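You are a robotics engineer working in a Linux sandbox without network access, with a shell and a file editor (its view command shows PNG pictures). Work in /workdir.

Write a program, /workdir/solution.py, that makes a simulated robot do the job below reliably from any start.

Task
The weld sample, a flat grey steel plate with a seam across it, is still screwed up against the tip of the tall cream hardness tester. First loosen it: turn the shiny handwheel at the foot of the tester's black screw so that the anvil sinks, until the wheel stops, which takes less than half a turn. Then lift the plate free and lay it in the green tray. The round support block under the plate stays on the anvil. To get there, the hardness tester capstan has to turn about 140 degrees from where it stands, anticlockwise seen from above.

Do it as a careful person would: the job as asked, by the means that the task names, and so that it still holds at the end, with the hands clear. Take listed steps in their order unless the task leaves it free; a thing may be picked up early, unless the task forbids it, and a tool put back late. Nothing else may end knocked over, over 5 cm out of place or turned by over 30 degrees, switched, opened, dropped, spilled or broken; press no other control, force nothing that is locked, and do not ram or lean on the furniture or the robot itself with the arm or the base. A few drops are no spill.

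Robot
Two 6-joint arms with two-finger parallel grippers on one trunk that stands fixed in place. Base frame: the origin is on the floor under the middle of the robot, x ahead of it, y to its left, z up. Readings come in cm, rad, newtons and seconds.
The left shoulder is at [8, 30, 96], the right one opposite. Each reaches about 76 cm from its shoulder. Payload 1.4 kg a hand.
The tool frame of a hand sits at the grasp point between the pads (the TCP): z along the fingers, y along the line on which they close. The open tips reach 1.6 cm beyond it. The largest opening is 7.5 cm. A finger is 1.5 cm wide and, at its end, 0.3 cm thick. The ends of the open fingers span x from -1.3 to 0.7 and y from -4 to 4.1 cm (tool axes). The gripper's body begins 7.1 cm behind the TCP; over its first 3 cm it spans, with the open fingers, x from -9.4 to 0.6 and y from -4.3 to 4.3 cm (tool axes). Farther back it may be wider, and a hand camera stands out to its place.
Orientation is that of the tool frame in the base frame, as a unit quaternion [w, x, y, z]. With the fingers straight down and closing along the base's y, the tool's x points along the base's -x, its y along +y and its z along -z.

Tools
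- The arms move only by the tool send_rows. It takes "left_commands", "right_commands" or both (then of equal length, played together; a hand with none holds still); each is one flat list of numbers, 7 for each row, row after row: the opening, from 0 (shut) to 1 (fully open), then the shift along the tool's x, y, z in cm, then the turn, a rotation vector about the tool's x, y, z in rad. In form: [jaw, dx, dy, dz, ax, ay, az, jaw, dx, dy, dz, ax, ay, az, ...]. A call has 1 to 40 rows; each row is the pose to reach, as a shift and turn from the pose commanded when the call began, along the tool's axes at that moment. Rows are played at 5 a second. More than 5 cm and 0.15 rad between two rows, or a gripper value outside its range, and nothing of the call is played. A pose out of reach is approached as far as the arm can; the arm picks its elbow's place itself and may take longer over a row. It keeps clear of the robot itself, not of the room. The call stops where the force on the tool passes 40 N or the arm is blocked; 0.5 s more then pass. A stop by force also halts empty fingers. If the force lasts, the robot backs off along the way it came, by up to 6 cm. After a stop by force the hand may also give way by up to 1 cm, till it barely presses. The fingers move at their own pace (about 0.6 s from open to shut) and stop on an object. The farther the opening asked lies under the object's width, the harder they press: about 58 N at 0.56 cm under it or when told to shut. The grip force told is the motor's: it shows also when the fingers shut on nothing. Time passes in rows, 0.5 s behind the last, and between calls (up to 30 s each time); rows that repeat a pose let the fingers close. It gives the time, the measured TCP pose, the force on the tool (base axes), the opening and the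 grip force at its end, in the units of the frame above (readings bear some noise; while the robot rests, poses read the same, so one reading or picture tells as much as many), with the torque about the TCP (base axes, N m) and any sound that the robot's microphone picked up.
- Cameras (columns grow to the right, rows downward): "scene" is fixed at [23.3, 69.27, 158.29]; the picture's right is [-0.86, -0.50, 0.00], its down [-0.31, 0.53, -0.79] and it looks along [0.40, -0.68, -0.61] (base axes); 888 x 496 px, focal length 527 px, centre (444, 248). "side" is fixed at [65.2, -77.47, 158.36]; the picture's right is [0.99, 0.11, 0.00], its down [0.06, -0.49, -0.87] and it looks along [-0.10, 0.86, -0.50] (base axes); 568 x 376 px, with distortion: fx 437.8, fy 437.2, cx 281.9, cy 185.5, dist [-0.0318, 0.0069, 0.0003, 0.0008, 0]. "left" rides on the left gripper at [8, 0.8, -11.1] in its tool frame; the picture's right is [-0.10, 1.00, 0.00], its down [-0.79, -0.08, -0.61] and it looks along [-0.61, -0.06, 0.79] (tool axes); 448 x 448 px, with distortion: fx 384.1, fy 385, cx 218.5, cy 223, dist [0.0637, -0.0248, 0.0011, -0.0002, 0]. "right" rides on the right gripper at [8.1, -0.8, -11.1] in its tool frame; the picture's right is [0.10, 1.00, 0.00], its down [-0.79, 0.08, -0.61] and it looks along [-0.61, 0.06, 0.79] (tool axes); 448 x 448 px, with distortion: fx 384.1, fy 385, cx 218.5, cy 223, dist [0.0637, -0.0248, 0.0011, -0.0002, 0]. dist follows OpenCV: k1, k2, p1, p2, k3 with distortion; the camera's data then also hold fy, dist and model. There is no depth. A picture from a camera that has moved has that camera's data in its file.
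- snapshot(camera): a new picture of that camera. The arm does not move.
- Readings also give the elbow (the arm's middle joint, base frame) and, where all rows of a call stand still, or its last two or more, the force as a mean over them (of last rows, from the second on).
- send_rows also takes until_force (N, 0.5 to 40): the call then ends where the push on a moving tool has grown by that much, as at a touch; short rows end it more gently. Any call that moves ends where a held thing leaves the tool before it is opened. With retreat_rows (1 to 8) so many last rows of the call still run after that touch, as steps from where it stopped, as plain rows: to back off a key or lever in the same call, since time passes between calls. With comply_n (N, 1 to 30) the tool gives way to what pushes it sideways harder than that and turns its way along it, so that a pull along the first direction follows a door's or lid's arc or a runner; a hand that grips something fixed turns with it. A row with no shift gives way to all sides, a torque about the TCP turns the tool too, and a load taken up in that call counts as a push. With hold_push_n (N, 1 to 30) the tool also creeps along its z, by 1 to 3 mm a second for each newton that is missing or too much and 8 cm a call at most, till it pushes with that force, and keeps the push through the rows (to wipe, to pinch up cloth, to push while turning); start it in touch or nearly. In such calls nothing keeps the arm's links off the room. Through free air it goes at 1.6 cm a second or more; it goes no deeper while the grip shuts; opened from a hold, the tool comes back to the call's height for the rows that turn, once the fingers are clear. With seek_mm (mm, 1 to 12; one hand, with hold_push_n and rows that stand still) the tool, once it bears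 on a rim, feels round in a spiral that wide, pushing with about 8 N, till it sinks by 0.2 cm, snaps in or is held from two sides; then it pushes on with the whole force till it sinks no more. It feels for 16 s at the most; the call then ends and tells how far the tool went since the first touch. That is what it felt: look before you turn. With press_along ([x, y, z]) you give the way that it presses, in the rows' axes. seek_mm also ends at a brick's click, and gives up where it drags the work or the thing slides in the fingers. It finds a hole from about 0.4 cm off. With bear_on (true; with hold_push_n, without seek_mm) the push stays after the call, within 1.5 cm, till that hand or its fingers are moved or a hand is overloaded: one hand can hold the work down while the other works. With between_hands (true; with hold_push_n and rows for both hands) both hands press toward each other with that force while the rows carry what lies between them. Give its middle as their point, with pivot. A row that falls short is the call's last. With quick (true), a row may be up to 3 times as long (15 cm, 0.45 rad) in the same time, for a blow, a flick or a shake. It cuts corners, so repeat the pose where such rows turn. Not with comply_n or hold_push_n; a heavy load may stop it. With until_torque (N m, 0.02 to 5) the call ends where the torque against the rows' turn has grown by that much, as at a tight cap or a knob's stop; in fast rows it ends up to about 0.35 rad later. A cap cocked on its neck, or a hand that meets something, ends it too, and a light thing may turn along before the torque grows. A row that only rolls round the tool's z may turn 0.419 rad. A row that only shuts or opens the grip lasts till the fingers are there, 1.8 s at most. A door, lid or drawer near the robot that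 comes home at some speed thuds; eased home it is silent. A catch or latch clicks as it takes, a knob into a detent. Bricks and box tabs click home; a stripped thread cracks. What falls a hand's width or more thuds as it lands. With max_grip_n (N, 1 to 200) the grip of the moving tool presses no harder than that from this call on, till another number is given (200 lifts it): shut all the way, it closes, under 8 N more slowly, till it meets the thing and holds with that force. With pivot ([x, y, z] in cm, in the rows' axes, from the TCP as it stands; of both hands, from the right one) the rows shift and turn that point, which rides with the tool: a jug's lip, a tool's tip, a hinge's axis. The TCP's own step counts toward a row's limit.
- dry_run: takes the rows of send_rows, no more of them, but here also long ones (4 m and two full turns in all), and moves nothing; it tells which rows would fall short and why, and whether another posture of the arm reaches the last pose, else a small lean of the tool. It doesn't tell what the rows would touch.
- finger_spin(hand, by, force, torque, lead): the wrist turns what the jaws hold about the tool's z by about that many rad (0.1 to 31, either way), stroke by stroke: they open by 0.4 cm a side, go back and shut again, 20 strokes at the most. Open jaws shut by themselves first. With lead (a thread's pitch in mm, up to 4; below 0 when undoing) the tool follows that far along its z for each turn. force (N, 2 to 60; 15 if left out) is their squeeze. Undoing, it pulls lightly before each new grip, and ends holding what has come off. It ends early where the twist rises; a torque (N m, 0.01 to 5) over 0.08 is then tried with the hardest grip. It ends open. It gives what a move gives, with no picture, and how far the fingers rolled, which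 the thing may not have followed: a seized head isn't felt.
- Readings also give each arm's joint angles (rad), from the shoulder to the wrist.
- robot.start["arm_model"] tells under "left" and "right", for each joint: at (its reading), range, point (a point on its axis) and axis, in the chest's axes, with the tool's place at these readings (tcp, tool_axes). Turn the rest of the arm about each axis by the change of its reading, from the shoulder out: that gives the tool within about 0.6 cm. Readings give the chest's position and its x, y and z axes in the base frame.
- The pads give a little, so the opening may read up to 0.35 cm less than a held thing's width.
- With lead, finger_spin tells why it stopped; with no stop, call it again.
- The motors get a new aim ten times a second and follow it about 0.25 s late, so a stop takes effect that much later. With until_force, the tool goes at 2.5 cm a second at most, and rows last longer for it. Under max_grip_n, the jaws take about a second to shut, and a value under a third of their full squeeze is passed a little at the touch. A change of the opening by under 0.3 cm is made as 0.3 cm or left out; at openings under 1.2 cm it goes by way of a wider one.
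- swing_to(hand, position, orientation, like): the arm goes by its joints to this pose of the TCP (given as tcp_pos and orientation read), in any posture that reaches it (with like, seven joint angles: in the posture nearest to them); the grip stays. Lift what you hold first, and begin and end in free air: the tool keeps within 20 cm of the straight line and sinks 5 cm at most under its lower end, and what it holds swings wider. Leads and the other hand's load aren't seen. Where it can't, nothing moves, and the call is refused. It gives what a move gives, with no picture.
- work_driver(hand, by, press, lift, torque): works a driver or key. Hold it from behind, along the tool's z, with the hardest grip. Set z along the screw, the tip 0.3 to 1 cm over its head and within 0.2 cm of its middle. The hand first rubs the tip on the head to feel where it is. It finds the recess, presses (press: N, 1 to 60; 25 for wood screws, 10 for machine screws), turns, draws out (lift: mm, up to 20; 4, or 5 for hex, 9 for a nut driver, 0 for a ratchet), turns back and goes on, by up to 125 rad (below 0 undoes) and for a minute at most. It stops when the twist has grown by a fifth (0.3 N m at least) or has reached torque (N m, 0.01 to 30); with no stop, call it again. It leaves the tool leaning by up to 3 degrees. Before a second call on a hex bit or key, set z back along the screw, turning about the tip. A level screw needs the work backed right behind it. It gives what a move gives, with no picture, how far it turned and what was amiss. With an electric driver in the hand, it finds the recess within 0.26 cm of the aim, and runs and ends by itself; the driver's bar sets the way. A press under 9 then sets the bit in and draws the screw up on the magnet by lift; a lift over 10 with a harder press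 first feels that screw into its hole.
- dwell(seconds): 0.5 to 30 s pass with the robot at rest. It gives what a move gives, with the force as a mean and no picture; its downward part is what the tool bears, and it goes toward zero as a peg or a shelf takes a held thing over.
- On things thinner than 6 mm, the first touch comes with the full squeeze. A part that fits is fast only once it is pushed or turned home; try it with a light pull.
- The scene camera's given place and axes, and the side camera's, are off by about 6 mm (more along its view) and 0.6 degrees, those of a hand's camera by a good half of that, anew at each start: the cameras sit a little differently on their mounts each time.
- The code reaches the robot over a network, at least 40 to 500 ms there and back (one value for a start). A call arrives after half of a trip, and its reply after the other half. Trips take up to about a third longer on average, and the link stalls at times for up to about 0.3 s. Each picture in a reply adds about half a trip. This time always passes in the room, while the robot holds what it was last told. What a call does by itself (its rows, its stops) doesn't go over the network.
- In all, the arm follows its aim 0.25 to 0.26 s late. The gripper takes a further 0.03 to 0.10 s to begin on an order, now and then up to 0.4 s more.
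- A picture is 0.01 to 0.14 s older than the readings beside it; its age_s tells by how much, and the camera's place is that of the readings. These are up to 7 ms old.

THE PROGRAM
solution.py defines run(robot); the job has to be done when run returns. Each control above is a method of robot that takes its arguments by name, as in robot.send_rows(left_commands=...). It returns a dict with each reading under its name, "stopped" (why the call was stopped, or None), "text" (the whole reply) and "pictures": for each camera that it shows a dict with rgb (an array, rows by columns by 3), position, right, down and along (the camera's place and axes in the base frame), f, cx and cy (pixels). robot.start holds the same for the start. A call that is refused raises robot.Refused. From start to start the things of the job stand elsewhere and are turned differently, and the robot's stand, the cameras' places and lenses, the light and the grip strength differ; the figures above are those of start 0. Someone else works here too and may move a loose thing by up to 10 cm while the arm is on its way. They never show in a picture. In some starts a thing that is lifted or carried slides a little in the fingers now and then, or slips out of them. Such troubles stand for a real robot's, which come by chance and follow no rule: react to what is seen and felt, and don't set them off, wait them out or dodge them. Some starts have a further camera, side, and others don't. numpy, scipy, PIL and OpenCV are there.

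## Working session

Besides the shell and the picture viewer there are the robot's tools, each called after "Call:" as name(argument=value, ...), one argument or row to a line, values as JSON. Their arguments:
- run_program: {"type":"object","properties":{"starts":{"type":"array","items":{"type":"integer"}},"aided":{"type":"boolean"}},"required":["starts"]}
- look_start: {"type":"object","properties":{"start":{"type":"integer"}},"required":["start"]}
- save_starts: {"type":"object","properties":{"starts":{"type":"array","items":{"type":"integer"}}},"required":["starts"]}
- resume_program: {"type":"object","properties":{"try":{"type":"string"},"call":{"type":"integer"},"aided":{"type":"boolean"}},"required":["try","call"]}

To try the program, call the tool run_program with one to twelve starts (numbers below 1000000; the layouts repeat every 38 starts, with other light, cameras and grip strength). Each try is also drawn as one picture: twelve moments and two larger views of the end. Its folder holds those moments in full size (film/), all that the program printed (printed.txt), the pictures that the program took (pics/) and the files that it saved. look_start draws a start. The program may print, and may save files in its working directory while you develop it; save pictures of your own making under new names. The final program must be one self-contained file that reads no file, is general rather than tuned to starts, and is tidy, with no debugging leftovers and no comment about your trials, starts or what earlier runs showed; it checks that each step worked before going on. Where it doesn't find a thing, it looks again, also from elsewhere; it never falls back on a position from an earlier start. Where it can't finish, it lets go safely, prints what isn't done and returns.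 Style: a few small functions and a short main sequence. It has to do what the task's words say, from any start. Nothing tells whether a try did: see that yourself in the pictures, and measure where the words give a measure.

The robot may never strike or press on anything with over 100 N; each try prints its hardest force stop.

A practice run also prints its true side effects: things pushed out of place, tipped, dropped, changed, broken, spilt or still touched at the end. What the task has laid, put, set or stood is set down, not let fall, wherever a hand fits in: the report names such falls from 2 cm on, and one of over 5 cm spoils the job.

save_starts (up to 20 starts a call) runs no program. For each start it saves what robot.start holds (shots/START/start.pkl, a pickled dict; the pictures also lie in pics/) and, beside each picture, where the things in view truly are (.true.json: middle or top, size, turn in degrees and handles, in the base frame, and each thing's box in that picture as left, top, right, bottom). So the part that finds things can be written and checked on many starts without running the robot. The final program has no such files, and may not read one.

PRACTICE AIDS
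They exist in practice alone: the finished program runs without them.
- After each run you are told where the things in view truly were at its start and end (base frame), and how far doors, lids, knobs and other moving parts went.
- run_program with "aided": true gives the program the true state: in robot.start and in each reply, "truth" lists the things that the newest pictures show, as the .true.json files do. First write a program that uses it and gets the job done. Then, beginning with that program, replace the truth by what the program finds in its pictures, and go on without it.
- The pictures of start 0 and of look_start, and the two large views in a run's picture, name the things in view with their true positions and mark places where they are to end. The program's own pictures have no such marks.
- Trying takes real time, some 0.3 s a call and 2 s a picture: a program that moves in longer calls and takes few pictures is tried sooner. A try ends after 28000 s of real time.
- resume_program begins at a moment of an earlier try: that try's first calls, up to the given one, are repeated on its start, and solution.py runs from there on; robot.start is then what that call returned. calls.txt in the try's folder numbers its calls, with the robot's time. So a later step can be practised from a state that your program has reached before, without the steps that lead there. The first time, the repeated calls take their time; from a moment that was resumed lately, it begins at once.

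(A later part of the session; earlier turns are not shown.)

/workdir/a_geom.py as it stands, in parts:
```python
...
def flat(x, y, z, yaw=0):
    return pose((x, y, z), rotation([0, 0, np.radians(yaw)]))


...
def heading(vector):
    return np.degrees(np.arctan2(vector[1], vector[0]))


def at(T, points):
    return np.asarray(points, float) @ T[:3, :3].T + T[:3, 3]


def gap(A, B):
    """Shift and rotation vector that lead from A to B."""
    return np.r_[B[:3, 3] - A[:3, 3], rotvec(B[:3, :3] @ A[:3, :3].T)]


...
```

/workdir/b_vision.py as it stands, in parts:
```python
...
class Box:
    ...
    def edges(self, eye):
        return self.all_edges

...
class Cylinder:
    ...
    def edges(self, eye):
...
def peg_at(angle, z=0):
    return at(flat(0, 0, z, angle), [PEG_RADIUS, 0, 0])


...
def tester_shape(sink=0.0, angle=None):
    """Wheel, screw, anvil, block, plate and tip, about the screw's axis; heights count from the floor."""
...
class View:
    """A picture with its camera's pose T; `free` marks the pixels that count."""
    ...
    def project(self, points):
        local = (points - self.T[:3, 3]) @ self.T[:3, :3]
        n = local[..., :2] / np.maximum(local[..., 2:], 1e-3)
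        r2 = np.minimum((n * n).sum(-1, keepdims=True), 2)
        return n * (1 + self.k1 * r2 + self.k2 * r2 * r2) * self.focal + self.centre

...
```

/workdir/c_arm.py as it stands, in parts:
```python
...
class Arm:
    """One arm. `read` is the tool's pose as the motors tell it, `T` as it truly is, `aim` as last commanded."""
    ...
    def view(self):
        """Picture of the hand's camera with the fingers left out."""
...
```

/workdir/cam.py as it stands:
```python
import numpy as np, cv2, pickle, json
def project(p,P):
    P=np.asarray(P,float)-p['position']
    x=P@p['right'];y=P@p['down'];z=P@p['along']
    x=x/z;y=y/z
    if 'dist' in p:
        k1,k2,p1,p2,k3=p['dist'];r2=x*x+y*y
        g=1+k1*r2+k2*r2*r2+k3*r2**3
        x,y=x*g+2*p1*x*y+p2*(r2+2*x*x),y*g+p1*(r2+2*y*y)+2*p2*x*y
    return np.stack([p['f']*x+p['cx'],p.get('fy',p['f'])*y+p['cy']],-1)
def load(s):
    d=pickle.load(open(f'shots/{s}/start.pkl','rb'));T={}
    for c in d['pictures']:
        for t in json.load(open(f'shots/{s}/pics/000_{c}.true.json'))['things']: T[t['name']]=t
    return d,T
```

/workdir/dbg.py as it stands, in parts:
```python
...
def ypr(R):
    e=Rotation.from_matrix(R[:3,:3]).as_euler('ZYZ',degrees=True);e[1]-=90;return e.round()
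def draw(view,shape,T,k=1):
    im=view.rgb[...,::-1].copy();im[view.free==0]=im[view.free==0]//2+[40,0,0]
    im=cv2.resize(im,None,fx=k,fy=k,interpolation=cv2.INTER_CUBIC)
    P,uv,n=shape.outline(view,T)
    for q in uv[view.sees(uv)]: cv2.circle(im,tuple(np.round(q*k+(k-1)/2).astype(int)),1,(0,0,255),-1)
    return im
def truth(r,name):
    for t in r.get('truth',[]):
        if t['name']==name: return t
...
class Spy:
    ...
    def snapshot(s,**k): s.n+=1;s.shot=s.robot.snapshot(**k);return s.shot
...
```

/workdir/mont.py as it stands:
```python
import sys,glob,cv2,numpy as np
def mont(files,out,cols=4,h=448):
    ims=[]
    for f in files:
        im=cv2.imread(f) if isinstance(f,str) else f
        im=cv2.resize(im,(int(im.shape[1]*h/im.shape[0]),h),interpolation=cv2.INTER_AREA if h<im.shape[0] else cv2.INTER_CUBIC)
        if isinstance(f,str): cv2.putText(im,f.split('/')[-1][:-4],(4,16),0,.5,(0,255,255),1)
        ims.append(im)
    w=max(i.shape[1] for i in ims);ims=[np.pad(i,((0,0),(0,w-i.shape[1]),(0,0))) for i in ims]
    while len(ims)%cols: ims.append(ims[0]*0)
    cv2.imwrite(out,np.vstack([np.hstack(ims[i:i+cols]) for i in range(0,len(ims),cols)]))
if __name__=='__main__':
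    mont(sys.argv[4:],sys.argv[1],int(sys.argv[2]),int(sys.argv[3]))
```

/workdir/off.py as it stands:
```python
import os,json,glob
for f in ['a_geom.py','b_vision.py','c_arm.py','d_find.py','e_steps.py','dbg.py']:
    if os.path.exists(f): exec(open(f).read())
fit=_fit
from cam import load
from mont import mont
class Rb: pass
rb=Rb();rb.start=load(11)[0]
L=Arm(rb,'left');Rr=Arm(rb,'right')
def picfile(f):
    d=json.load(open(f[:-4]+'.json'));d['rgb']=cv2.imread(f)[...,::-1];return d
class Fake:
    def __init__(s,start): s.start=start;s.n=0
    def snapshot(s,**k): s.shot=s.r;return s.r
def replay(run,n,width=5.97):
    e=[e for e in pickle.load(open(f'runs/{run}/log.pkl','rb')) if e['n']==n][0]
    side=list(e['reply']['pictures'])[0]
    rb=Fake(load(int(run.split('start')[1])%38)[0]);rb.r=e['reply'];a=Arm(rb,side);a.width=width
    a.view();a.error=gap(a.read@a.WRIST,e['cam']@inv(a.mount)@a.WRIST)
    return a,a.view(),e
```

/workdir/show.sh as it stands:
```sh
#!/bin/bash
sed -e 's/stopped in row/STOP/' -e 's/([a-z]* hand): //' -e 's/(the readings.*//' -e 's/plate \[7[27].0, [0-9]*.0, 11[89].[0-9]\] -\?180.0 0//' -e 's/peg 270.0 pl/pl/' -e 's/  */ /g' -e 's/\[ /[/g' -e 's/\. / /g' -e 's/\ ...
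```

Call:
run_program(
  starts=[51,48,39,50],
  aided=true,
)

```text
start 51: the program ran to its end; ended at 160 s after 91 calls; force stops 0; side effects: none; picture: runs/017_start51/film.png
truly, at the start (base frame, cm): hardness tester capstan middle [79.1, 25.1, 100.2], turned to 140.4 degrees (shut 0.0, open 1260.0); weld sample middle [77.0, 25.0, 119.2], turned -180.0 degrees; tested tray inside top [61.9, -20.6, 86.4], turned 179.0 degrees; spring plunger middle [61.2, -30.4, 87.8], turned -90.0 degrees; blue plunger pin middle [61.2, -30.4, 90.4], slid to -0.0 (shut 0.0, open 1.8); spring plunger middle [61.2, -37.4, 87.8], turned -90.0 degrees; red plunger pin middle [61.2, -37.4, 90.4], slid to -0.0 (shut 0.0, open 1.8); tested tray middle [61.9, -20.6, 89.0], turned 179.0 degrees; spring plunger middle [61.2, -44.4, 87.8], turned -90.0 degrees; yellow plunger pin middle [61.2, -44.4, 90.4], slid to -0.0 (shut 0.0, open 1.8); rubber test block middle [61.2, -52.0, 87.2], turned -90.0 degrees; hardness test block middle [69.7, -11.4, 87.5], turned -90.0 degrees; hardness test block middle [78.2, -11.4, 87.5], turned -90.0 degrees; rubber test block middle [61.2, -67.0, 87.2], turned -90.0 degrees; hardness tester anvil middle [79.2, 25.0, 108.3], slid to 0.39 (shut 0.0, open 3.5)
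truly, at the end (base frame, cm): hardness tester capstan middle [79.2, 24.9, 100.2], turned to 4.3 degrees (shut 0.0, open 1260.0); weld sample middle [61.9, -21.0, 87.2], turned 180.0 degrees; tested tray inside top [61.9, -20.7, 86.4], turned 179.0 degrees; red plunger pin middle [61.2, -37.4, 90.4], slid to -0.0 (shut 0.0, open 1.8); yellow plunger pin middle [61.2, -44.4, 90.4], slid to -0.0 (shut 0.0, open 1.8); blue plunger pin middle [61.2, -30.4, 90.4], slid to -0.0 (shut 0.0, open 1.8); spring plunger middle [61.2, -37.4, 87.8], turned -90.0 degrees; spring plunger middle [61.2, -44.4, 87.8], turned -90.0 degrees; spring plunger middle [61.2, -30.4, 87.8], turned -90.0 degrees; rubber test block middle [61.2, -52.0, 87.2], turned -90.0 degrees; tested tray middle [61.9, -20.7, 89.0], turned 179.0 degrees; rubber test block middle [61.2, -59.5, 87.2], turned -90.0 degrees; rubber test block middle [61.2, -67.0, 87.2], turned -90.0 degrees
truly, parts that move: hardness tester capstan turns from 0 (shut) to 1260 (open) degrees: 140.4 at the start, 4.3 to 140.4 on the way, 4.3 at the end; blue plunger pin slides from 0 (shut) to 18 (open) mm: -0 at the start, -0 to -0 on the way, -0 at the end; red plunger pin slides from 0 (shut) to 18 (open) mm: -0 at the start, -0 to -0 on the way, -0 at the end; yellow plunger pin slides from 0 (shut) to 18 (open) mm: -0 at the start, -0 to -0 on the way, -0 at the end; hardness tester anvil slides from 0 (shut) to 35 (open) mm: 3.9 at the start, 0.1 to 3.9 on the way, 0.1 at the end; hardness tester indenter slides from 0 (shut) to 6 (open) mm: -0 at the start, -0 to -0 on the way, -0 at the end; hardness tester power button slides from 0 (shut) to 3 (open) mm: -0 at the start, -0 to -0 on the way, -0 at the end; hardness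 tester start button slides from 0 (shut) to 3 (open) mm: -0 at the start, -0 to -0 on the way, -0 at the end

start 48: the program ran to its end; ended at 155 s after 73 calls; force stops 1, the hardest at 40 N; side effects: none; picture: runs/017_start48/film.png
truly, at the start (base frame, cm): hardness tester capstan middle [74.1, 20.1, 100.2], turned to 140.4 degrees (shut 0.0, open 1260.0); weld sample middle [72.0, 20.0, 119.2], turned -180.0 degrees; tested tray inside top [53.6, -15.9, 86.4], turned 87.0 degrees; spring plunger middle [56.2, -27.6, 87.8], turned -90.0 degrees; blue plunger pin middle [56.2, -27.6, 90.4], slid to -0.0 (shut 0.0, open 1.8); spring plunger middle [56.2, -34.6, 87.8], turned -90.0 degrees; red plunger pin middle [56.2, -34.6, 90.4], slid to -0.0 (shut 0.0, open 1.8); spring plunger middle [56.2, -41.6, 87.8], turned -90.0 degrees; tested tray middle [53.6, -15.9, 89.0], turned 87.0 degrees; yellow plunger pin middle [56.2, -41.6, 90.4], slid to -0.0 (shut 0.0, open 1.8); hardness test block middle [64.7, -8.6, 87.5], turned -90.0 degrees; hardness test block middle [73.2, -8.6, 87.5], turned -90.0 degrees; hardness tester anvil middle [74.2, 20.0, 108.3], slid to 0.39 (shut 0.0, open 3.5); spring tester power button middle [78.4, -27.8, 107.5], slid to -0.0 (shut 0.0, open 0.3); spring tester zero button middle [78.4, -32.0, 107.8], slid to -0.0 (shut 0.0, open 0.3)
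truly, at the end (base frame, cm): hardness tester capstan middle [74.2, 19.9, 100.2], turned to -0.0 degrees (shut 0.0, open 1260.0); weld sample middle [53.6, -16.0, 87.2], turned -95.0 degrees; tested tray inside top [53.5, -15.9, 86.4], turned 87.0 degrees; red plunger pin middle [56.2, -34.6, 90.4], slid to -0.0 (shut 0.0, open 1.8); yellow plunger pin middle [56.2, -41.6, 90.4], slid to -0.0 (shut 0.0, open 1.8); blue plunger pin middle [56.2, -27.6, 90.4], slid to -0.0 (shut 0.0, open 1.8); spring plunger middle [56.2, -34.6, 87.8], turned -90.0 degrees; spring plunger middle [56.2, -41.6, 87.8], turned -90.0 degrees; spring plunger middle [56.2, -27.6, 87.8], turned -90.0 degrees; tested tray middle [53.5, -15.9, 89.0], turned 87.0 degrees; rubber test block middle [56.2, -57.0, 87.2], turned -90.0 degrees; rubber test block middle [56.2, -64.5, 87.2], turned -90.0 degrees; hardness tester anvil middle [74.2, 20.0, 107.9], slid to -0.0 (shut 0.0, open 3.5); hardness test block middle [64.7, -8.6, 87.5], turned -90.0 degrees
truly, parts that move: hardness tester capstan turns from 0 (shut) to 1260 (open) degrees: 140.4 at the start, -0 to 140.4 on the way, -0 at the end; blue plunger pin slides from 0 (shut) to 18 (open) mm: -0 at the start, -0 to -0 on the way, -0 at the end; red plunger pin slides from 0 (shut) to 18 (open) mm: -0 at the start, -0 to -0 on the way, -0 at the end; yellow plunger pin slides from 0 (shut) to 18 (open) mm: -0 at the start, -0 to -0 on the way, -0 at the end; hardness tester anvil slides from 0 (shut) to 35 (open) mm: 3.9 at the start, -0 to 3.9 on the way, -0 at the end; spring tester power button slides from 0 (shut) to 3 (open) mm: -0 at the start, -0 to -0 on the way, -0 at the end; spring tester zero button slides from 0 (shut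) to 3 (open) mm: -0 at the start, -0 to -0 on the way, -0 at the end; hardness tester indenter slides from 0 (shut) to 6 (open) mm: -0 at the start, -0 to -0 on the way, -0 at the end

start 39: the program ran to its end; ended at 206 s after 101 calls; force stops 1, the hardest at 40 N; side effects: none; picture: runs/017_start39/film.png
truly, at the start (base frame, cm): hardness tester capstan middle [74.1, 5.1, 100.2], turned to 140.4 degrees (shut 0.0, open 1260.0); weld sample middle [72.0, 5.0, 119.2], turned -180.0 degrees; tested tray inside top [56.9, -39.2, 86.4], turned 179.0 degrees; tested tray middle [56.9, -39.2, 89.0], turned 179.0 degrees; hardness test block middle [64.7, -30.0, 87.5], turned -90.0 degrees; spring plunger middle [56.2, -49.0, 87.8], turned -90.0 degrees; blue plunger pin middle [56.2, -49.0, 90.4], slid to -0.0 (shut 0.0, open 1.8); spring plunger middle [56.2, -56.0, 87.8], turned -90.0 degrees; red plunger pin middle [56.2, -56.0, 90.4], slid to -0.0 (shut 0.0, open 1.8); hardness test block middle [73.2, -30.0, 87.5], turned -90.0 degrees; spring plunger middle [56.2, -63.0, 87.8], turned -90.0 degrees; yellow plunger pin middle [56.2, -63.0, 90.4], slid to -0.0 (shut 0.0, open 1.8)
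truly, at the end (base frame, cm): hardness tester capstan middle [74.2, 4.9, 100.2], turned to -0.0 degrees (shut 0.0, open 1260.0); weld sample middle [57.1, -40.2, 87.2], turned 178.0 degrees; tested tray inside top [56.9, -39.5, 86.4], turned -180.0 degrees; tested tray middle [56.9, -39.5, 89.0], turned -180.0 degrees; blue plunger pin middle [56.2, -49.0, 90.4], slid to -0.0 (shut 0.0, open 1.8); spring plunger middle [56.2, -49.0, 87.8], turned -90.0 degrees; hardness test block middle [64.7, -30.0, 87.5], turned -90.0 degrees; red plunger pin middle [56.2, -56.0, 90.4], slid to -0.0 (shut 0.0, open 1.8); spring plunger middle [56.2, -56.0, 87.8], turned -90.0 degrees; yellow plunger pin middle [56.2, -63.0, 90.4], slid to -0.0 (shut 0.0, open 1.8); spring plunger middle [56.2, -63.0, 87.8], turned -90.0 degrees; hardness test block middle [73.2, -30.0, 87.5], turned -90.0 degrees
truly, parts that move: hardness tester capstan turns from 0 (shut) to 1260 (open) degrees: 140.4 at the start, -0 to 140.4 on the way, -0 at the end; blue plunger pin slides from 0 (shut) to 18 (open) mm: -0 at the start, -0 to -0 on the way, -0 at the end; red plunger pin slides from 0 (shut) to 18 (open) mm: -0 at the start, -0 to -0 on the way, -0 at the end; yellow plunger pin slides from 0 (shut) to 18 (open) mm: -0 at the start, -0 to -0 on the way, -0 at the end; hardness tester anvil slides from 0 (shut) to 35 (open) mm: 3.9 at the start, -0 to 3.9 on the way, -0 at the end; hardness tester power button slides from 0 (shut) to 3 (open) mm: -0 at the start, -0 to -0 on the way, -0 at the end; hardness tester start button slides from 0 (shut) to 3 (open) mm: -0 at the start, -0 to -0 on the way, -0 at the end; hardness tester indenter slides from 0 (shut) to 6 (open) mm: -0 at the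 start, -0 to -0 on the way, -0 at the end

start 50: the program ran to its end; ended at 104 s after 64 calls; force stops 1, the hardest at 40 N; side effects: none; picture: runs/017_start50/film.png
truly, at the start (base frame, cm): hardness tester capstan middle [79.1, 20.1, 100.2], turned to 140.4 degrees (shut 0.0, open 1260.0); weld sample middle [77.0, 20.0, 119.2], turned -180.0 degrees; tested tray inside top [61.9, -14.8, 86.4], turned 179.0 degrees; spring plunger middle [61.2, -31.6, 87.8], turned -90.0 degrees; red plunger pin middle [61.2, -31.6, 90.4], slid to -0.0 (shut 0.0, open 1.8); spring plunger middle [61.2, -24.6, 87.8], turned -90.0 degrees; blue plunger pin middle [61.2, -24.6, 90.4], slid to -0.0 (shut 0.0, open 1.8); spring plunger middle [61.2, -38.6, 87.8], turned -90.0 degrees; yellow plunger pin middle [61.2, -38.6, 90.4], slid to -0.0 (shut 0.0, open 1.8); tested tray middle [61.9, -14.8, 89.0], turned 179.0 degrees; rubber test block middle [61.2, -57.0, 87.2], turned -90.0 degrees; hardness test block middle [69.7, -5.6, 87.5], turned -90.0 degrees; rubber test block middle [61.2, -64.5, 87.2], turned -90.0 degrees
truly, at the end (base frame, cm): hardness tester capstan middle [79.1, 20.0, 100.2], turned to 93.3 degrees (shut 0.0, open 1260.0); weld sample middle [63.3, -14.9, 87.2], turned 179.0 degrees; tested tray inside top [61.9, -14.8, 86.4], turned 179.0 degrees; yellow plunger pin middle [61.2, -38.6, 90.4], slid to -0.0 (shut 0.0, open 1.8); red plunger pin middle [61.2, -31.6, 90.4], slid to -0.0 (shut 0.0, open 1.8); spring plunger middle [61.2, -38.6, 87.8], turned -90.0 degrees; spring plunger middle [61.2, -31.6, 87.8], turned -90.0 degrees; blue plunger pin middle [61.2, -24.6, 90.4], slid to -0.0 (shut 0.0, open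 1.8); spring plunger middle [61.2, -24.6, 87.8], turned -90.0 degrees; rubber test block middle [61.2, -57.0, 87.2], turned -90.0 degrees; tested tray middle [61.9, -14.8, 89.0], turned 179.0 degrees; rubber test block middle [61.2, -64.5, 87.2], turned -90.0 degrees
truly, parts that move: hardness tester capstan turns from 0 (shut) to 1260 (open) degrees: 140.4 at the start, 93.3 to 140.4 on the way, 93.3 at the end; red plunger pin slides from 0 (shut) to 18 (open) mm: -0 at the start, -0 to -0 on the way, -0 at the end; blue plunger pin slides from 0 (shut) to 18 (open) mm: -0 at the start, -0 to -0 on the way, -0 at the end; yellow plunger pin slides from 0 (shut) to 18 (open) mm: -0 at the start, -0 to -0 on the way, -0 at the end; hardness tester power button slides from 0 (shut) to 3 (open) mm: -0 at the start, -0 to -0 on the way, -0 at the end; hardness tester anvil slides from 0 (shut) to 35 (open) mm: 3.9 at the start, 2.6 to 3.9 on the way, 2.6 at the end; hardness tester indenter slides from 0 (shut) to 6 (open) mm: -0 at the start, -0 to -0 on the way, -0 at the end; hardness tester start button slides from 0 (shut) to 3 (open) mm: -0 at the start, -0 to -0 on the way, -0 at the end
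```

```bash
cd /workdir && for s in 51 48 39 50; do echo "== $s"; ./show.sh 017_start$s 130 | sed -e '/FOUND tray/,$d' -e 's/tray \[.*//' -e 's/w 7.[45][0-9]* //' | grep -v '^#[23] \|^ truth\|^FOUND\|^edge' | awk '/^#[0-9]+ l[0-9]+ .* (3[0-9]|2[0-9]) -?[0-9]\] e/ && !/STOP/ {next} {print}'; done
```

```text
== 51
#5 fit 0.58 [0.6 0.5 1.9] [-2.1 -2.6 0.1]
peg 131 0.91 truth peg 129.6 
#6 l10 [65.8 32.8 107.4] [-26 -3 -35] e [-0 0.2 -0.1] lag 0.3 F [-6 -2 -0] sl 1.33 
#7 fit 0.48 [-0.8 -0.3 -1 ] [3 0.6 0 ]
#8 l6 [73.8 28.6 106.1] [-26 -3 -35] e [-0.1 -0.1 0.1] lag 0.7 F [-8 -1 -1] sl 0.95 
sweep end truth peg 249.5 
#10 l37 [79.1 16.7 105.9] [-2 -2 -34] e [0.2 1.5 -0 ] lag 1.3 F [-17 3 -2] sl 0.69 
#11 l13 [69.1 18.1 107 ] [-2 -2 -34] e [-0 -0.1 -0.5] lag 0.9 F [8 -0 -0] sl 1.40 
#13 fit 0.46 [1 -0.6 0.8] [-1.1 0.4 0.8]
peg 207 1.01 truth peg 249.5 
#14 l10 [63.7 24.4 107.1] [-14 -3 -35] e [-0.2 -0 -0.3] lag 0.8 F [-2 0 1] sl 1.62 
#15 fit 0.45 [-0.1 -0.1 -0.4] [0 1.1 -2.6]
#16 l6 [72.5 22.1 106 ] [-14 -3 -35] e [-0.1 -0.2 0.1] lag 0.7 F [-9 1 -1] sl 1.14 
sweep end truth peg 265.7 
#18 l22 [79 16.5 106.2] [-2 -3 -34] e [0 1.3 0.3] lag 1.3 F [-12 2 1] sl 0.58 
#19 l13 [69.1 17.9 107.2] [-2 -2 -34] e [0.1 -0.2 -0.4] lag 0.9 F [8 -1 0] sl 1.34 
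#21 fit 0.50 [0.4 0.5 0.3] [-0.9 -1.7 1 ]
peg 269 0.97 truth peg 265.7 
== 48
#5 fit 0.65 [0.7 -0.9 -0.5] [0.9 1.3 -2.5]
peg 130 0.82 truth peg 129.6 
#6 l9 [61.3 28.5 107.2] [-25 -3 -36] e [-0 0.2 -0.2] lag 0.5 F [-2 -1 1] sl 1.56 
#7 fit 0.56 [-0.4 0.6 0.3] [-0.1 -2.1 1.2]
#8 l6 [69.5 24.4 106.1] [-25 -3 -35] e [-0 -0.2 0.2] lag 0.6 F [-10 -1 -1] sl 1.22 
sweep end truth peg 253.8 
#10 l38 [74.6 12.4 105.6] [-1 -1 -34] e [-0.1 1.4 -0.3] lag 1.1 F [-18 6 2] sl 0.88 
#11 l13 [64.4 13.7 107.3] [-1 -1 -34] e [-0.1 -0.2 -0.2] lag 0.6 F [7 -2 -0] sl 1.50 
#13 fit 0.57 [-0.2 -0.9 0.2] [-0.7 0.4 0 ]
peg 253 0.79 truth peg 253.9 
#14 l11 [59.4 20 107.1] [-12 -3 -35] e [-0.1 -0.1 -0.4] lag 0.6 F [-2 0 3] sl 1.82 
#15 fit 0.47 [0.1 0.5 -0.4] [1.1 1.3 0.5]
#16 l7 [68.3 18 106.1] [-13 -3 -35] e [-0 -0.2 0.2] lag 0.6 F [-12 2 -1] sl 1.37 
sweep end truth peg 270.0 
#18 l24 [72.5 12.9 105.4] [2 2 -32] e [-2.1 1.8 -0.5] lag 0.0 F [0 0 -2] sl 0.97 STOP 23 (left): the force on the tool passe
#19 l13 [62.5 13.6 107.8] [1 2 -32] e [-0.1 -0.1 0 ] lag 0.4 F [5 -1 0] sl 1.53 
#21 fit 0.58 [0.4 -0.9 0.6] [-0.6 -0.5 0 ]
peg 269 1.04 truth peg 270.0 
== 39
#5 fit 0.54 [1.5 -2.5 0.2] [-2.1 1.1 -0.5]
peg 130 0.80 truth peg 129.6 
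#6 l10 [61.1 16.1 106.9] [-24 -2 -35] e [-0.1 0.2 -0.6] lag 0.5 F [-2 -0 2] sl 1.57 
#7 fit 0.50 [-0.9 -0.9 -0.2] [-1.1 -1.1 -0.9]
#8 l7 [69.4 12.2 106 ] [-24 -3 -35] e [0 -0.1 0 ] lag 0.5 F [-6 2 0] sl 1.12 
#9 l33 [70.4 5.2 104.8] [15 2 -25] e [-1.9 6.1 -1.2] lag 0.0 F [3 -2 1] sl 0.54 STOP 33 (left): the force on the tool passed
#10 l13 [60.8 3.5 107.4] [12 1 -28] e [0.1 -0.4 0.3] lag 0.5 F [7 -5 -0] sl 1.17 
#12 fit 0.49 [0.3 1 -0.8] [1.9 1.8 2.3]
peg 190 0.75 truth peg 189.9 
#13 l11 [59.3 8.8 107.5] [-17 -5 -37] e [0.1 -0.3 0 ] lag 1.1 F [-1 1 2] sl 1.61 
#14 fit 0.53 [-1.1 -0.3 0.6] [-1.4 -0.9 -1.3]
#15 l6 [68.2 6.5 106.9] [-17 -6 -37] e [0.3 -0.4 1 ] lag 1.6 F [-10 4 -1] sl 1.17 
sweep end truth peg 243.0 
#18 l20 [72.9 0.5 107.4] [-1 -5 -36] e [0.5 1.4 1.5] lag 2.7 F [-16 12 -1] sl 0.40 
#19 l12 [62.8 1.4 108.9] [-3 -7 -38] e [-0.1 -0.4 0.4] lag 0.4 F [7 -4 1] sl 1.25 
#21 fit 0.54 [1.4 0.6 -0.9] [1.4 1.4 2.8]
peg 210 0.87 truth peg 243.3 
#22 l11 [59.4 7.3 107.5] [-14 -5 -37] e [-0.1 -0.4 0 ] lag 0.3 F [-5 3 0] sl 1.56 
#23 fit 0.45 [-0.8 -0.1 0.7] [-1.9 -1 -3.5]
#24 l6 [68.5 5.5 107 ] [-14 -6 -37] e [0.3 -0.4 1 ] lag 1.6 F [-12 4 -1] sl 1.11 
sweep end truth peg 254.7 
#27 l18 [72.7 0 107.6] [-1 -5 -36] e [0.4 0.9 1.6] lag 2.5 F [-16 12 -2] sl 0.36 
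#28 l12 [62.5 1.1 109 ] [-3 -7 -38] e [-0.2 -0.3 0.3] lag 0.2 F [6 -4 -0] sl 1.26 
#30 fit 0.52 [1.5 0.6 -1.3] [2 1 3.6]
peg 252 0.83 truth peg 254.9 
#31 l11 [59.5 7.4 107.2] [-14 -5 -37] e [-0 -0.3 -0.2] lag 0.1 F [-1 1 -0] sl 1.56 
#32 fit 0.48 [-0.9 -0.1 0.7] [-2.1 -0.4 -3.6]
#33 l6 [68.4 5.5 107 ] [-14 -6 -37] e [0.1 -0.4 1.1] lag 1.6 F [-8 2 -1] sl 1.12 
sweep end truth peg 270.0 
#37 l18 [71.9 -0 107.6] [1 -3 -34] e [-0.4 0.8 1.6] lag 2.4 F [-20 10 -0] sl 0.36 
#38 l13 [61.8 0.7 109.2] [-1 -5 -36] e [-0.2 -0.2 0.2] lag 0.2 F [11 -7 1] sl 1.23 
#40 fit 0.53 [2 0.7 -1.4] [2 0.1 2.1]
peg 269 0.98 truth peg 270.0 
== 50
#5 fit 0.52 [2.7 -1.7 -2.7] [2.1 4.1 -0.8]
peg 131 0.83 truth peg 129.6 
#6 l9 [66 29.5 107.4] [-25 -3 -35] e [0 0.1 -0 ] lag 0.3 F [-6 -1 1] sl 1.13 
#7 fit 0.50 [-0.7 1.3 1.2] [-1.4 -2.6 -0.1]
#8 l6 [74.1 25.2 106.4] [-25 -3 -35] e [-0 -0.3 0.4] lag 0.9 F [-15 -1 -1] sl 0.53 
sweep end truth peg 176.6 
#11 l30 [74.8 19 104.9] [5 2 -31] e [-1.4 5.8 -1 ] lag 0.0 F [-4 0 0] sl 0.61 STOP 26 (left): the force on the tool passed 
#12 l13 [64.8 19 107 ] [4 1 -32] e [-0 -0.2 -0.2] lag 0.6 F [8 -2 -1] sl 1.34 
#14 fit 0.37 [-0.1 -2 0.2] [-1 1 -1.6]
#16 fit 0.50 [-0.6 -0.7 -1 ] [1 3.3 -0.7]
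peg 295 0.59 truth peg 176.6 
```

```bash
cd /workdir; sed -n 8,12p runs/017_start50/calls.txt; head -3 runs/017_start50/printed.txt; cat > solution.py <<'E'
def run(robot):
    for c in 'left','side','scene':
        if c!='side' or True:
            try: r=robot.snapshot(camera=c)
            except Exception as e: print(e)
    print([t for t in r['truth'] if 'capstan' in t['name']])
E
```

```text
8 12.9 s send_rows
9 13.7 s send_rows
10 19.5 s send_rows
11 19.5 s snapshot
12 22.8 s send_rows
FOUND tester [79.  21.1 -0. ] -0.0
    truth peg 129.6 plate [77.0, 20.0, 119.2] -180.0 0 tray [61.9, -14.8] 179.0
edge [ 0.7  0.  28. ]
```

Call:
resume_program(
  try="017_start50",
  call=10,
  aided=true,
)

```text
start 50: the program ran to its end; ended at 20 s after 3 calls; force stops 1, the hardest at 40 N; side effects: hardness capstan is still touched; picture: runs/018_start50/film.png
truly, at the start (base frame, cm): hardness tester capstan middle [79.1, 20.1, 100.2], turned to 140.4 degrees (shut 0.0, open 1260.0); weld sample middle [77.0, 20.0, 119.2], turned -180.0 degrees; tested tray inside top [61.9, -14.8, 86.4], turned 179.0 degrees; spring plunger middle [61.2, -31.6, 87.8], turned -90.0 degrees; red plunger pin middle [61.2, -31.6, 90.4], slid to -0.0 (shut 0.0, open 1.8); spring plunger middle [61.2, -24.6, 87.8], turned -90.0 degrees; blue plunger pin middle [61.2, -24.6, 90.4], slid to -0.0 (shut 0.0, open 1.8); spring plunger middle [61.2, -38.6, 87.8], turned -90.0 degrees; yellow plunger pin middle [61.2, -38.6, 90.4], slid to -0.0 (shut 0.0, open 1.8); tested tray middle [61.9, -14.8, 89.0], turned 179.0 degrees; rubber test block middle [61.2, -57.0, 87.2], turned -90.0 degrees; hardness test block middle [69.7, -5.6, 87.5], turned -90.0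 degrees; rubber test block middle [61.2, -64.5, 87.2], turned -90.0 degrees
truly, at the end (base frame, cm): hardness tester capstan middle [79.1, 20.0, 100.2], turned to 93.4 degrees (shut 0.0, open 1260.0); weld sample middle [77.0, 20.0, 119.0], turned -180.0 degrees; tested tray inside top [61.9, -14.8, 86.4], turned 179.0 degrees; hardness tester anvil middle [79.2, 20.0, 108.1], slid to 0.26 (shut 0.0, open 3.5); hardness test block middle [79.2, 20.0, 116.8], turned -180.0 degrees; hardness tester indenter middle [79.2, 20.0, 122.4], slid to -0.0 (shut 0.0, open 0.6); yellow plunger pin middle [61.2, -38.6, 90.4], slid to -0.0 (shut 0.0, open 1.8); hardness test block middle [78.2, -5.6, 87.5], turned -90.0 degrees; red plunger pin middle [61.2, -31.6, 90.4], slid to -0.0 (shut 0.0, open 1.8); hardness tester start button middle [69.6, 16.5, 135.2], slid to -0.0 (shut 0.0, open 0.3); hardness tester power button middle [69.6, 25.0, 134.7], slid to -0.0 (shut 0.0, open 0.3); hardness test block middle [69.7, -5.6, 87.5], turned -90.0 degrees; spring plunger middle [61.2, -38.6, 87.8], turned -90.0 degrees; spring plunger middle [61.2, -31.6, 87.8], turned -90.0 degrees; blue plunger pin middle [61.2, -24.6, 90.4], slid to -0.0 (shut 0.0, open 1.8); spring plunger middle [61.2, -24.6, 87.8], turned -90.0 degrees
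truly, parts that move: hardness tester capstan turns from 0 (shut) to 1260 (open) degrees: 140.4 at the start, 93.4 to 140.4 on the way, 93.4 at the end; red plunger pin slides from 0 (shut) to 18 (open) mm: -0 at the start, -0 to -0 on the way, -0 at the end; blue plunger pin slides from 0 (shut) to 18 (open) mm: -0 at the start, -0 to -0 on the way, -0 at the end; yellow plunger pin slides from 0 (shut) to 18 (open) mm: -0 at the start, -0 to -0 on the way, -0 at the end; hardness tester power button slides from 0 (shut) to 3 (open) mm: -0 at the start, -0 to -0 on the way, -0 at the end; hardness tester anvil slides from 0 (shut) to 35 (open) mm: 3.9 at the start, 2.6 to 3.9 on the way, 2.6 at the end; hardness tester indenter slides from 0 (shut) to 6 (open) mm: -0 at the start, -0 to -0 on the way, -0 at the end; hardness tester start button slides from 0 (shut) to 3 (open) mm: -0 at the start, -0 to -0 on the way, -0 at the end
[{'name': 'hardness tester capstan', 'centre': [79.1, 20.0, 100.2], 'handles': [[73.8, 20.3, 103.4]], 'moves': 'turns', 'axis': [0.0, 0.0, -1.0], 'pivot': [79.2, 20.0, 99.0], 'now': 93.4, 'shut_open': [0.0, 1260.0]}]
```

```bash
cd /workdir && ls runs/018_start50/pics; cat > t17.py <<'E'
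exec(open('off.py').read())
fs=sorted(glob.glob('runs/018_start50/pics/*.png'))
lf=[f for f in fs if 'left' in f][-1];v=View(picfile(lf))
rb=Fake(load(12)[0]);rb.r={'pictures':{'left':picfile(lf)}};a=Arm(rb,'left');v=a.view()
tester=flat(79.2,20,0)
T,sh=fit(v,tester_shape(.13,176.6),[tester]);print(sh,gap(tester,T))
H=inv(T)@a.T;print('hand',H[:3,3],ypr(H),'left tip',at(H,[0,3.75,2.2]),'pad',at(H,[0.6,3.75,0]),'base',at(H,[0.6,6.1,-6.5]),'right tip',at(H,[0,-3.75,2.2]),'peg',peg_at(176.6))
ims=[cv2.resize(draw(v,tester_shape(.13,176.6),T),(600,600))]
for f in fs:
    if 'left' in f or 'right' in f or '000' in f: continue
    w=View(picfile(f));u=w.project(np.array([76,20,105.])).astype(int);r=45 if 'side' in f else 75
    ims.append(cv2.resize(w.rgb[u[1]-r:u[1]+r,u[0]-r:u[0]+r,::-1],(600,600),interpolation=cv2.INTER_CUBIC))
cv2.imwrite('m.png',np.hstack(ims[:3]))
E
python3 t17.py
```

```text
015_left.json
015_left.png
016_side.json
016_side.png
017_scene.json
017_scene.png
0.5501470969170499 [-10.5   0.5  -0.8   0.    0.1  -0. ]
hand [ -1.3  -1.3 105.6] [  5.  -3. -32.] left tip [  0.7   2.1 103.7] pad [ -1.4   1.6 103.1] base [ -8.    3.1 101.5] right tip [  1.   -4.3 107.7] peg [-5.5  0.3  0. ]
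```

View /workdir/m.png

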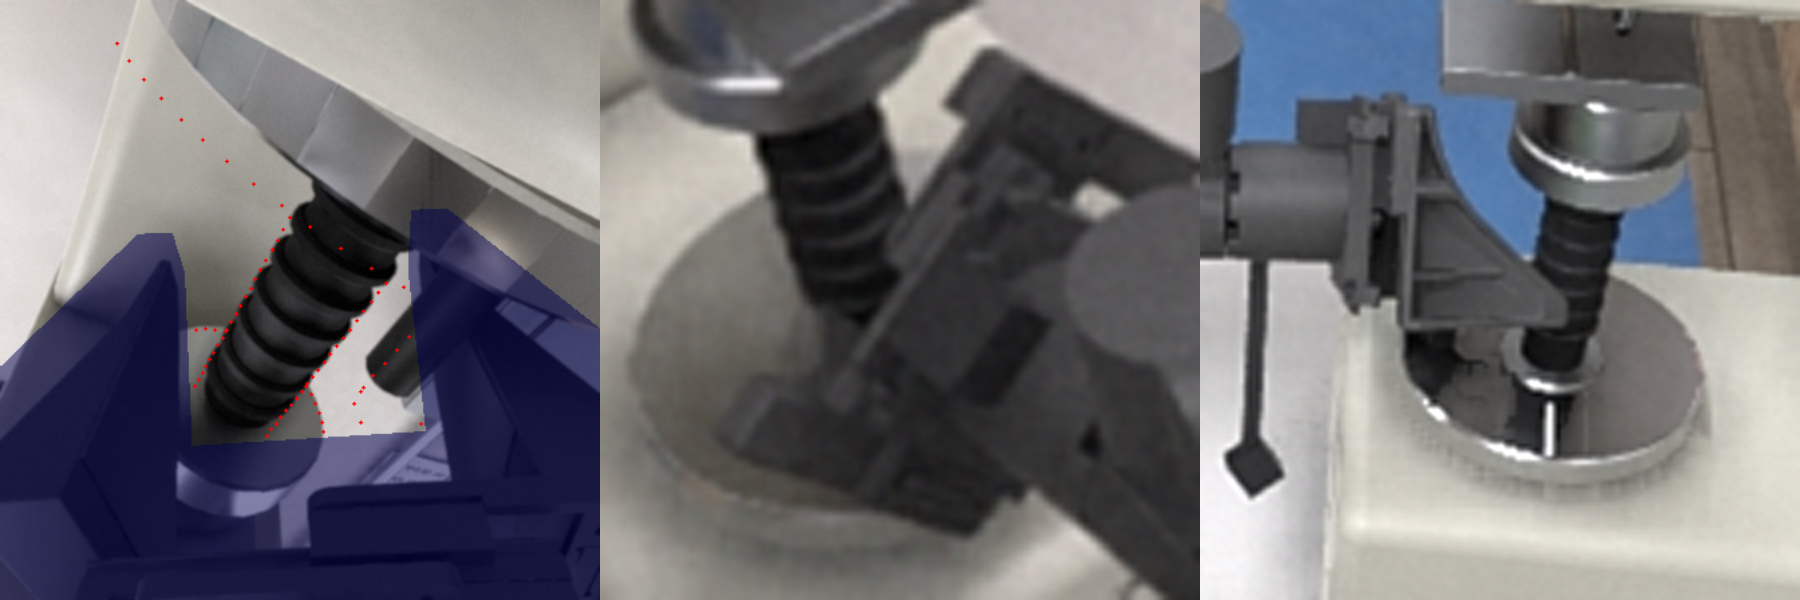

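```bash
cd /workdir
cat > t18.py <<'E'
exec(open('off.py').read())
def evidence(view, tester, angles):
    def silhouette(part):
        return view.silhouette(at(tester, part.edges(np.array([99, 0, 0]))[:, :3])) > 0
    light, found = np.log(view.rgb.astype(np.float32).mean(-1) + 10), []
    clear = (view.free > 0) & ~silhouette(Cylinder(1.95, 101, 112))
    for angle in angles:
        def part(radius, bottom, top):
            return silhouette(Cylinder(radius, bottom, top, peg_at(angle)[:2]))
        end = part(0.6, 103.3, 105)
        beside, above = part(0.95, 103.3, 105) & ~part(0.7, 101, 106.5), part(0.65, 105, 105.6) & ~part(0.7, 101, 105.15)
        if all((clear & region).any() for region in (end, beside, above)):
            dark = light[clear & end].mean()
            found.append(((light[clear & beside].mean() + light[clear & above].mean()) / 2 - dark, (clear & end).sum() / end.sum()))
        else:
            found.append((0, 0))
    return np.array(found).T
A=np.arange(110,285)
for run in sorted(glob.glob('runs/01[2-7]_*/log.pkl')):
    out=[]
    for e in pickle.load(open(run,'rb')):
        if e['parts']!=7 or 'left' not in e['reply']['pictures'] or e['share']<0.42: continue
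        H=inv(e['guesses'][0])@e['cam']
        if not(H[2,3]>105 and H[2,2]>-0.3 and H[2,2]<0.35 and norm(H[:2,3])>33): continue
        v=View(e['reply']['pictures']['left']);v.T=e['cam'];v.free=np.unpackbits(e['free']).reshape(448,448)
        t=truth(e['reply'],'hardness tester capstan')
        if not t: continue
        c,w=evidence(v,e['T'],A);s=c*w;k=s.argmax();far=np.abs(A-A[k])>15
        out.append('%d:%d>%d %.2f(%.2f)'%(heading(-H[:2,3]),270-t['now'],A[k],s[k],s[far].max()))
    print(run[5:-8],' | '.join(out))
E
python3 t18.py
```

```text
012_start1 -13:129>132 1.09(0.11) | -13:191>192 0.90(0.10) | -12:269>271 1.06(0.83)
012_start12 -13:129>130 1.06(0.15) | -12:193>196 0.94(0.12) | -13:255>242 1.14(1.05) | -13:256>242 1.07(1.04) | -12:261>260 1.09(1.03) | -12:260>257 1.13(1.08) | -12:264>264 1.07(0.92)
013_start0 -9:129>130 0.95(0.13) | -34:197>199 0.98(0.37) | -33:270>270 1.24(0.70)
013_start13 -9:129>130 0.94(0.12) | -34:203>201 0.97(0.52) | -34:270>273 1.23(0.89)
013_start4 -8:129>130 0.97(0.72) | -34:197>194 0.98(0.22) | -34:270>268 1.15(0.63)
014_start0 -9:129>131 0.96(0.17) | -34:197>199 0.98(0.36) | -33:270>269 1.28(0.69)
014_start43 -8:129>130 0.92(0.46) | -34:206>206 0.87(0.44) | -34:270>275 1.07(0.71)
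014_start48 -8:129>130 0.89(0.31) | -34:207>206 0.86(0.31) | -34:270>269 1.11(0.59)
014_start51 -8:129>131 1.02(0.66) | -34:202>198 1.09(0.63) | 11:170>166 0.51(0.09)
017_start39 -8:129>130 0.92(0.11) | -36:189>190 0.90(0.17) | -36:243>208 0.97(0.91) | -36:254>252 0.96(0.63) | -36:270>269 1.08(0.60)
017_start48 -8:129>130 0.91(0.39) | -34:253>254 0.91(0.64) | -35:270>269 1.16(0.59)
017_start50 -8:129>131 0.94(0.74) | -9:176>195 0.13(0.08)
017_start51 -8:129>130 1.01(0.67) | -34:249>205 1.12(0.99) | -34:265>269 1.12(0.91)
```

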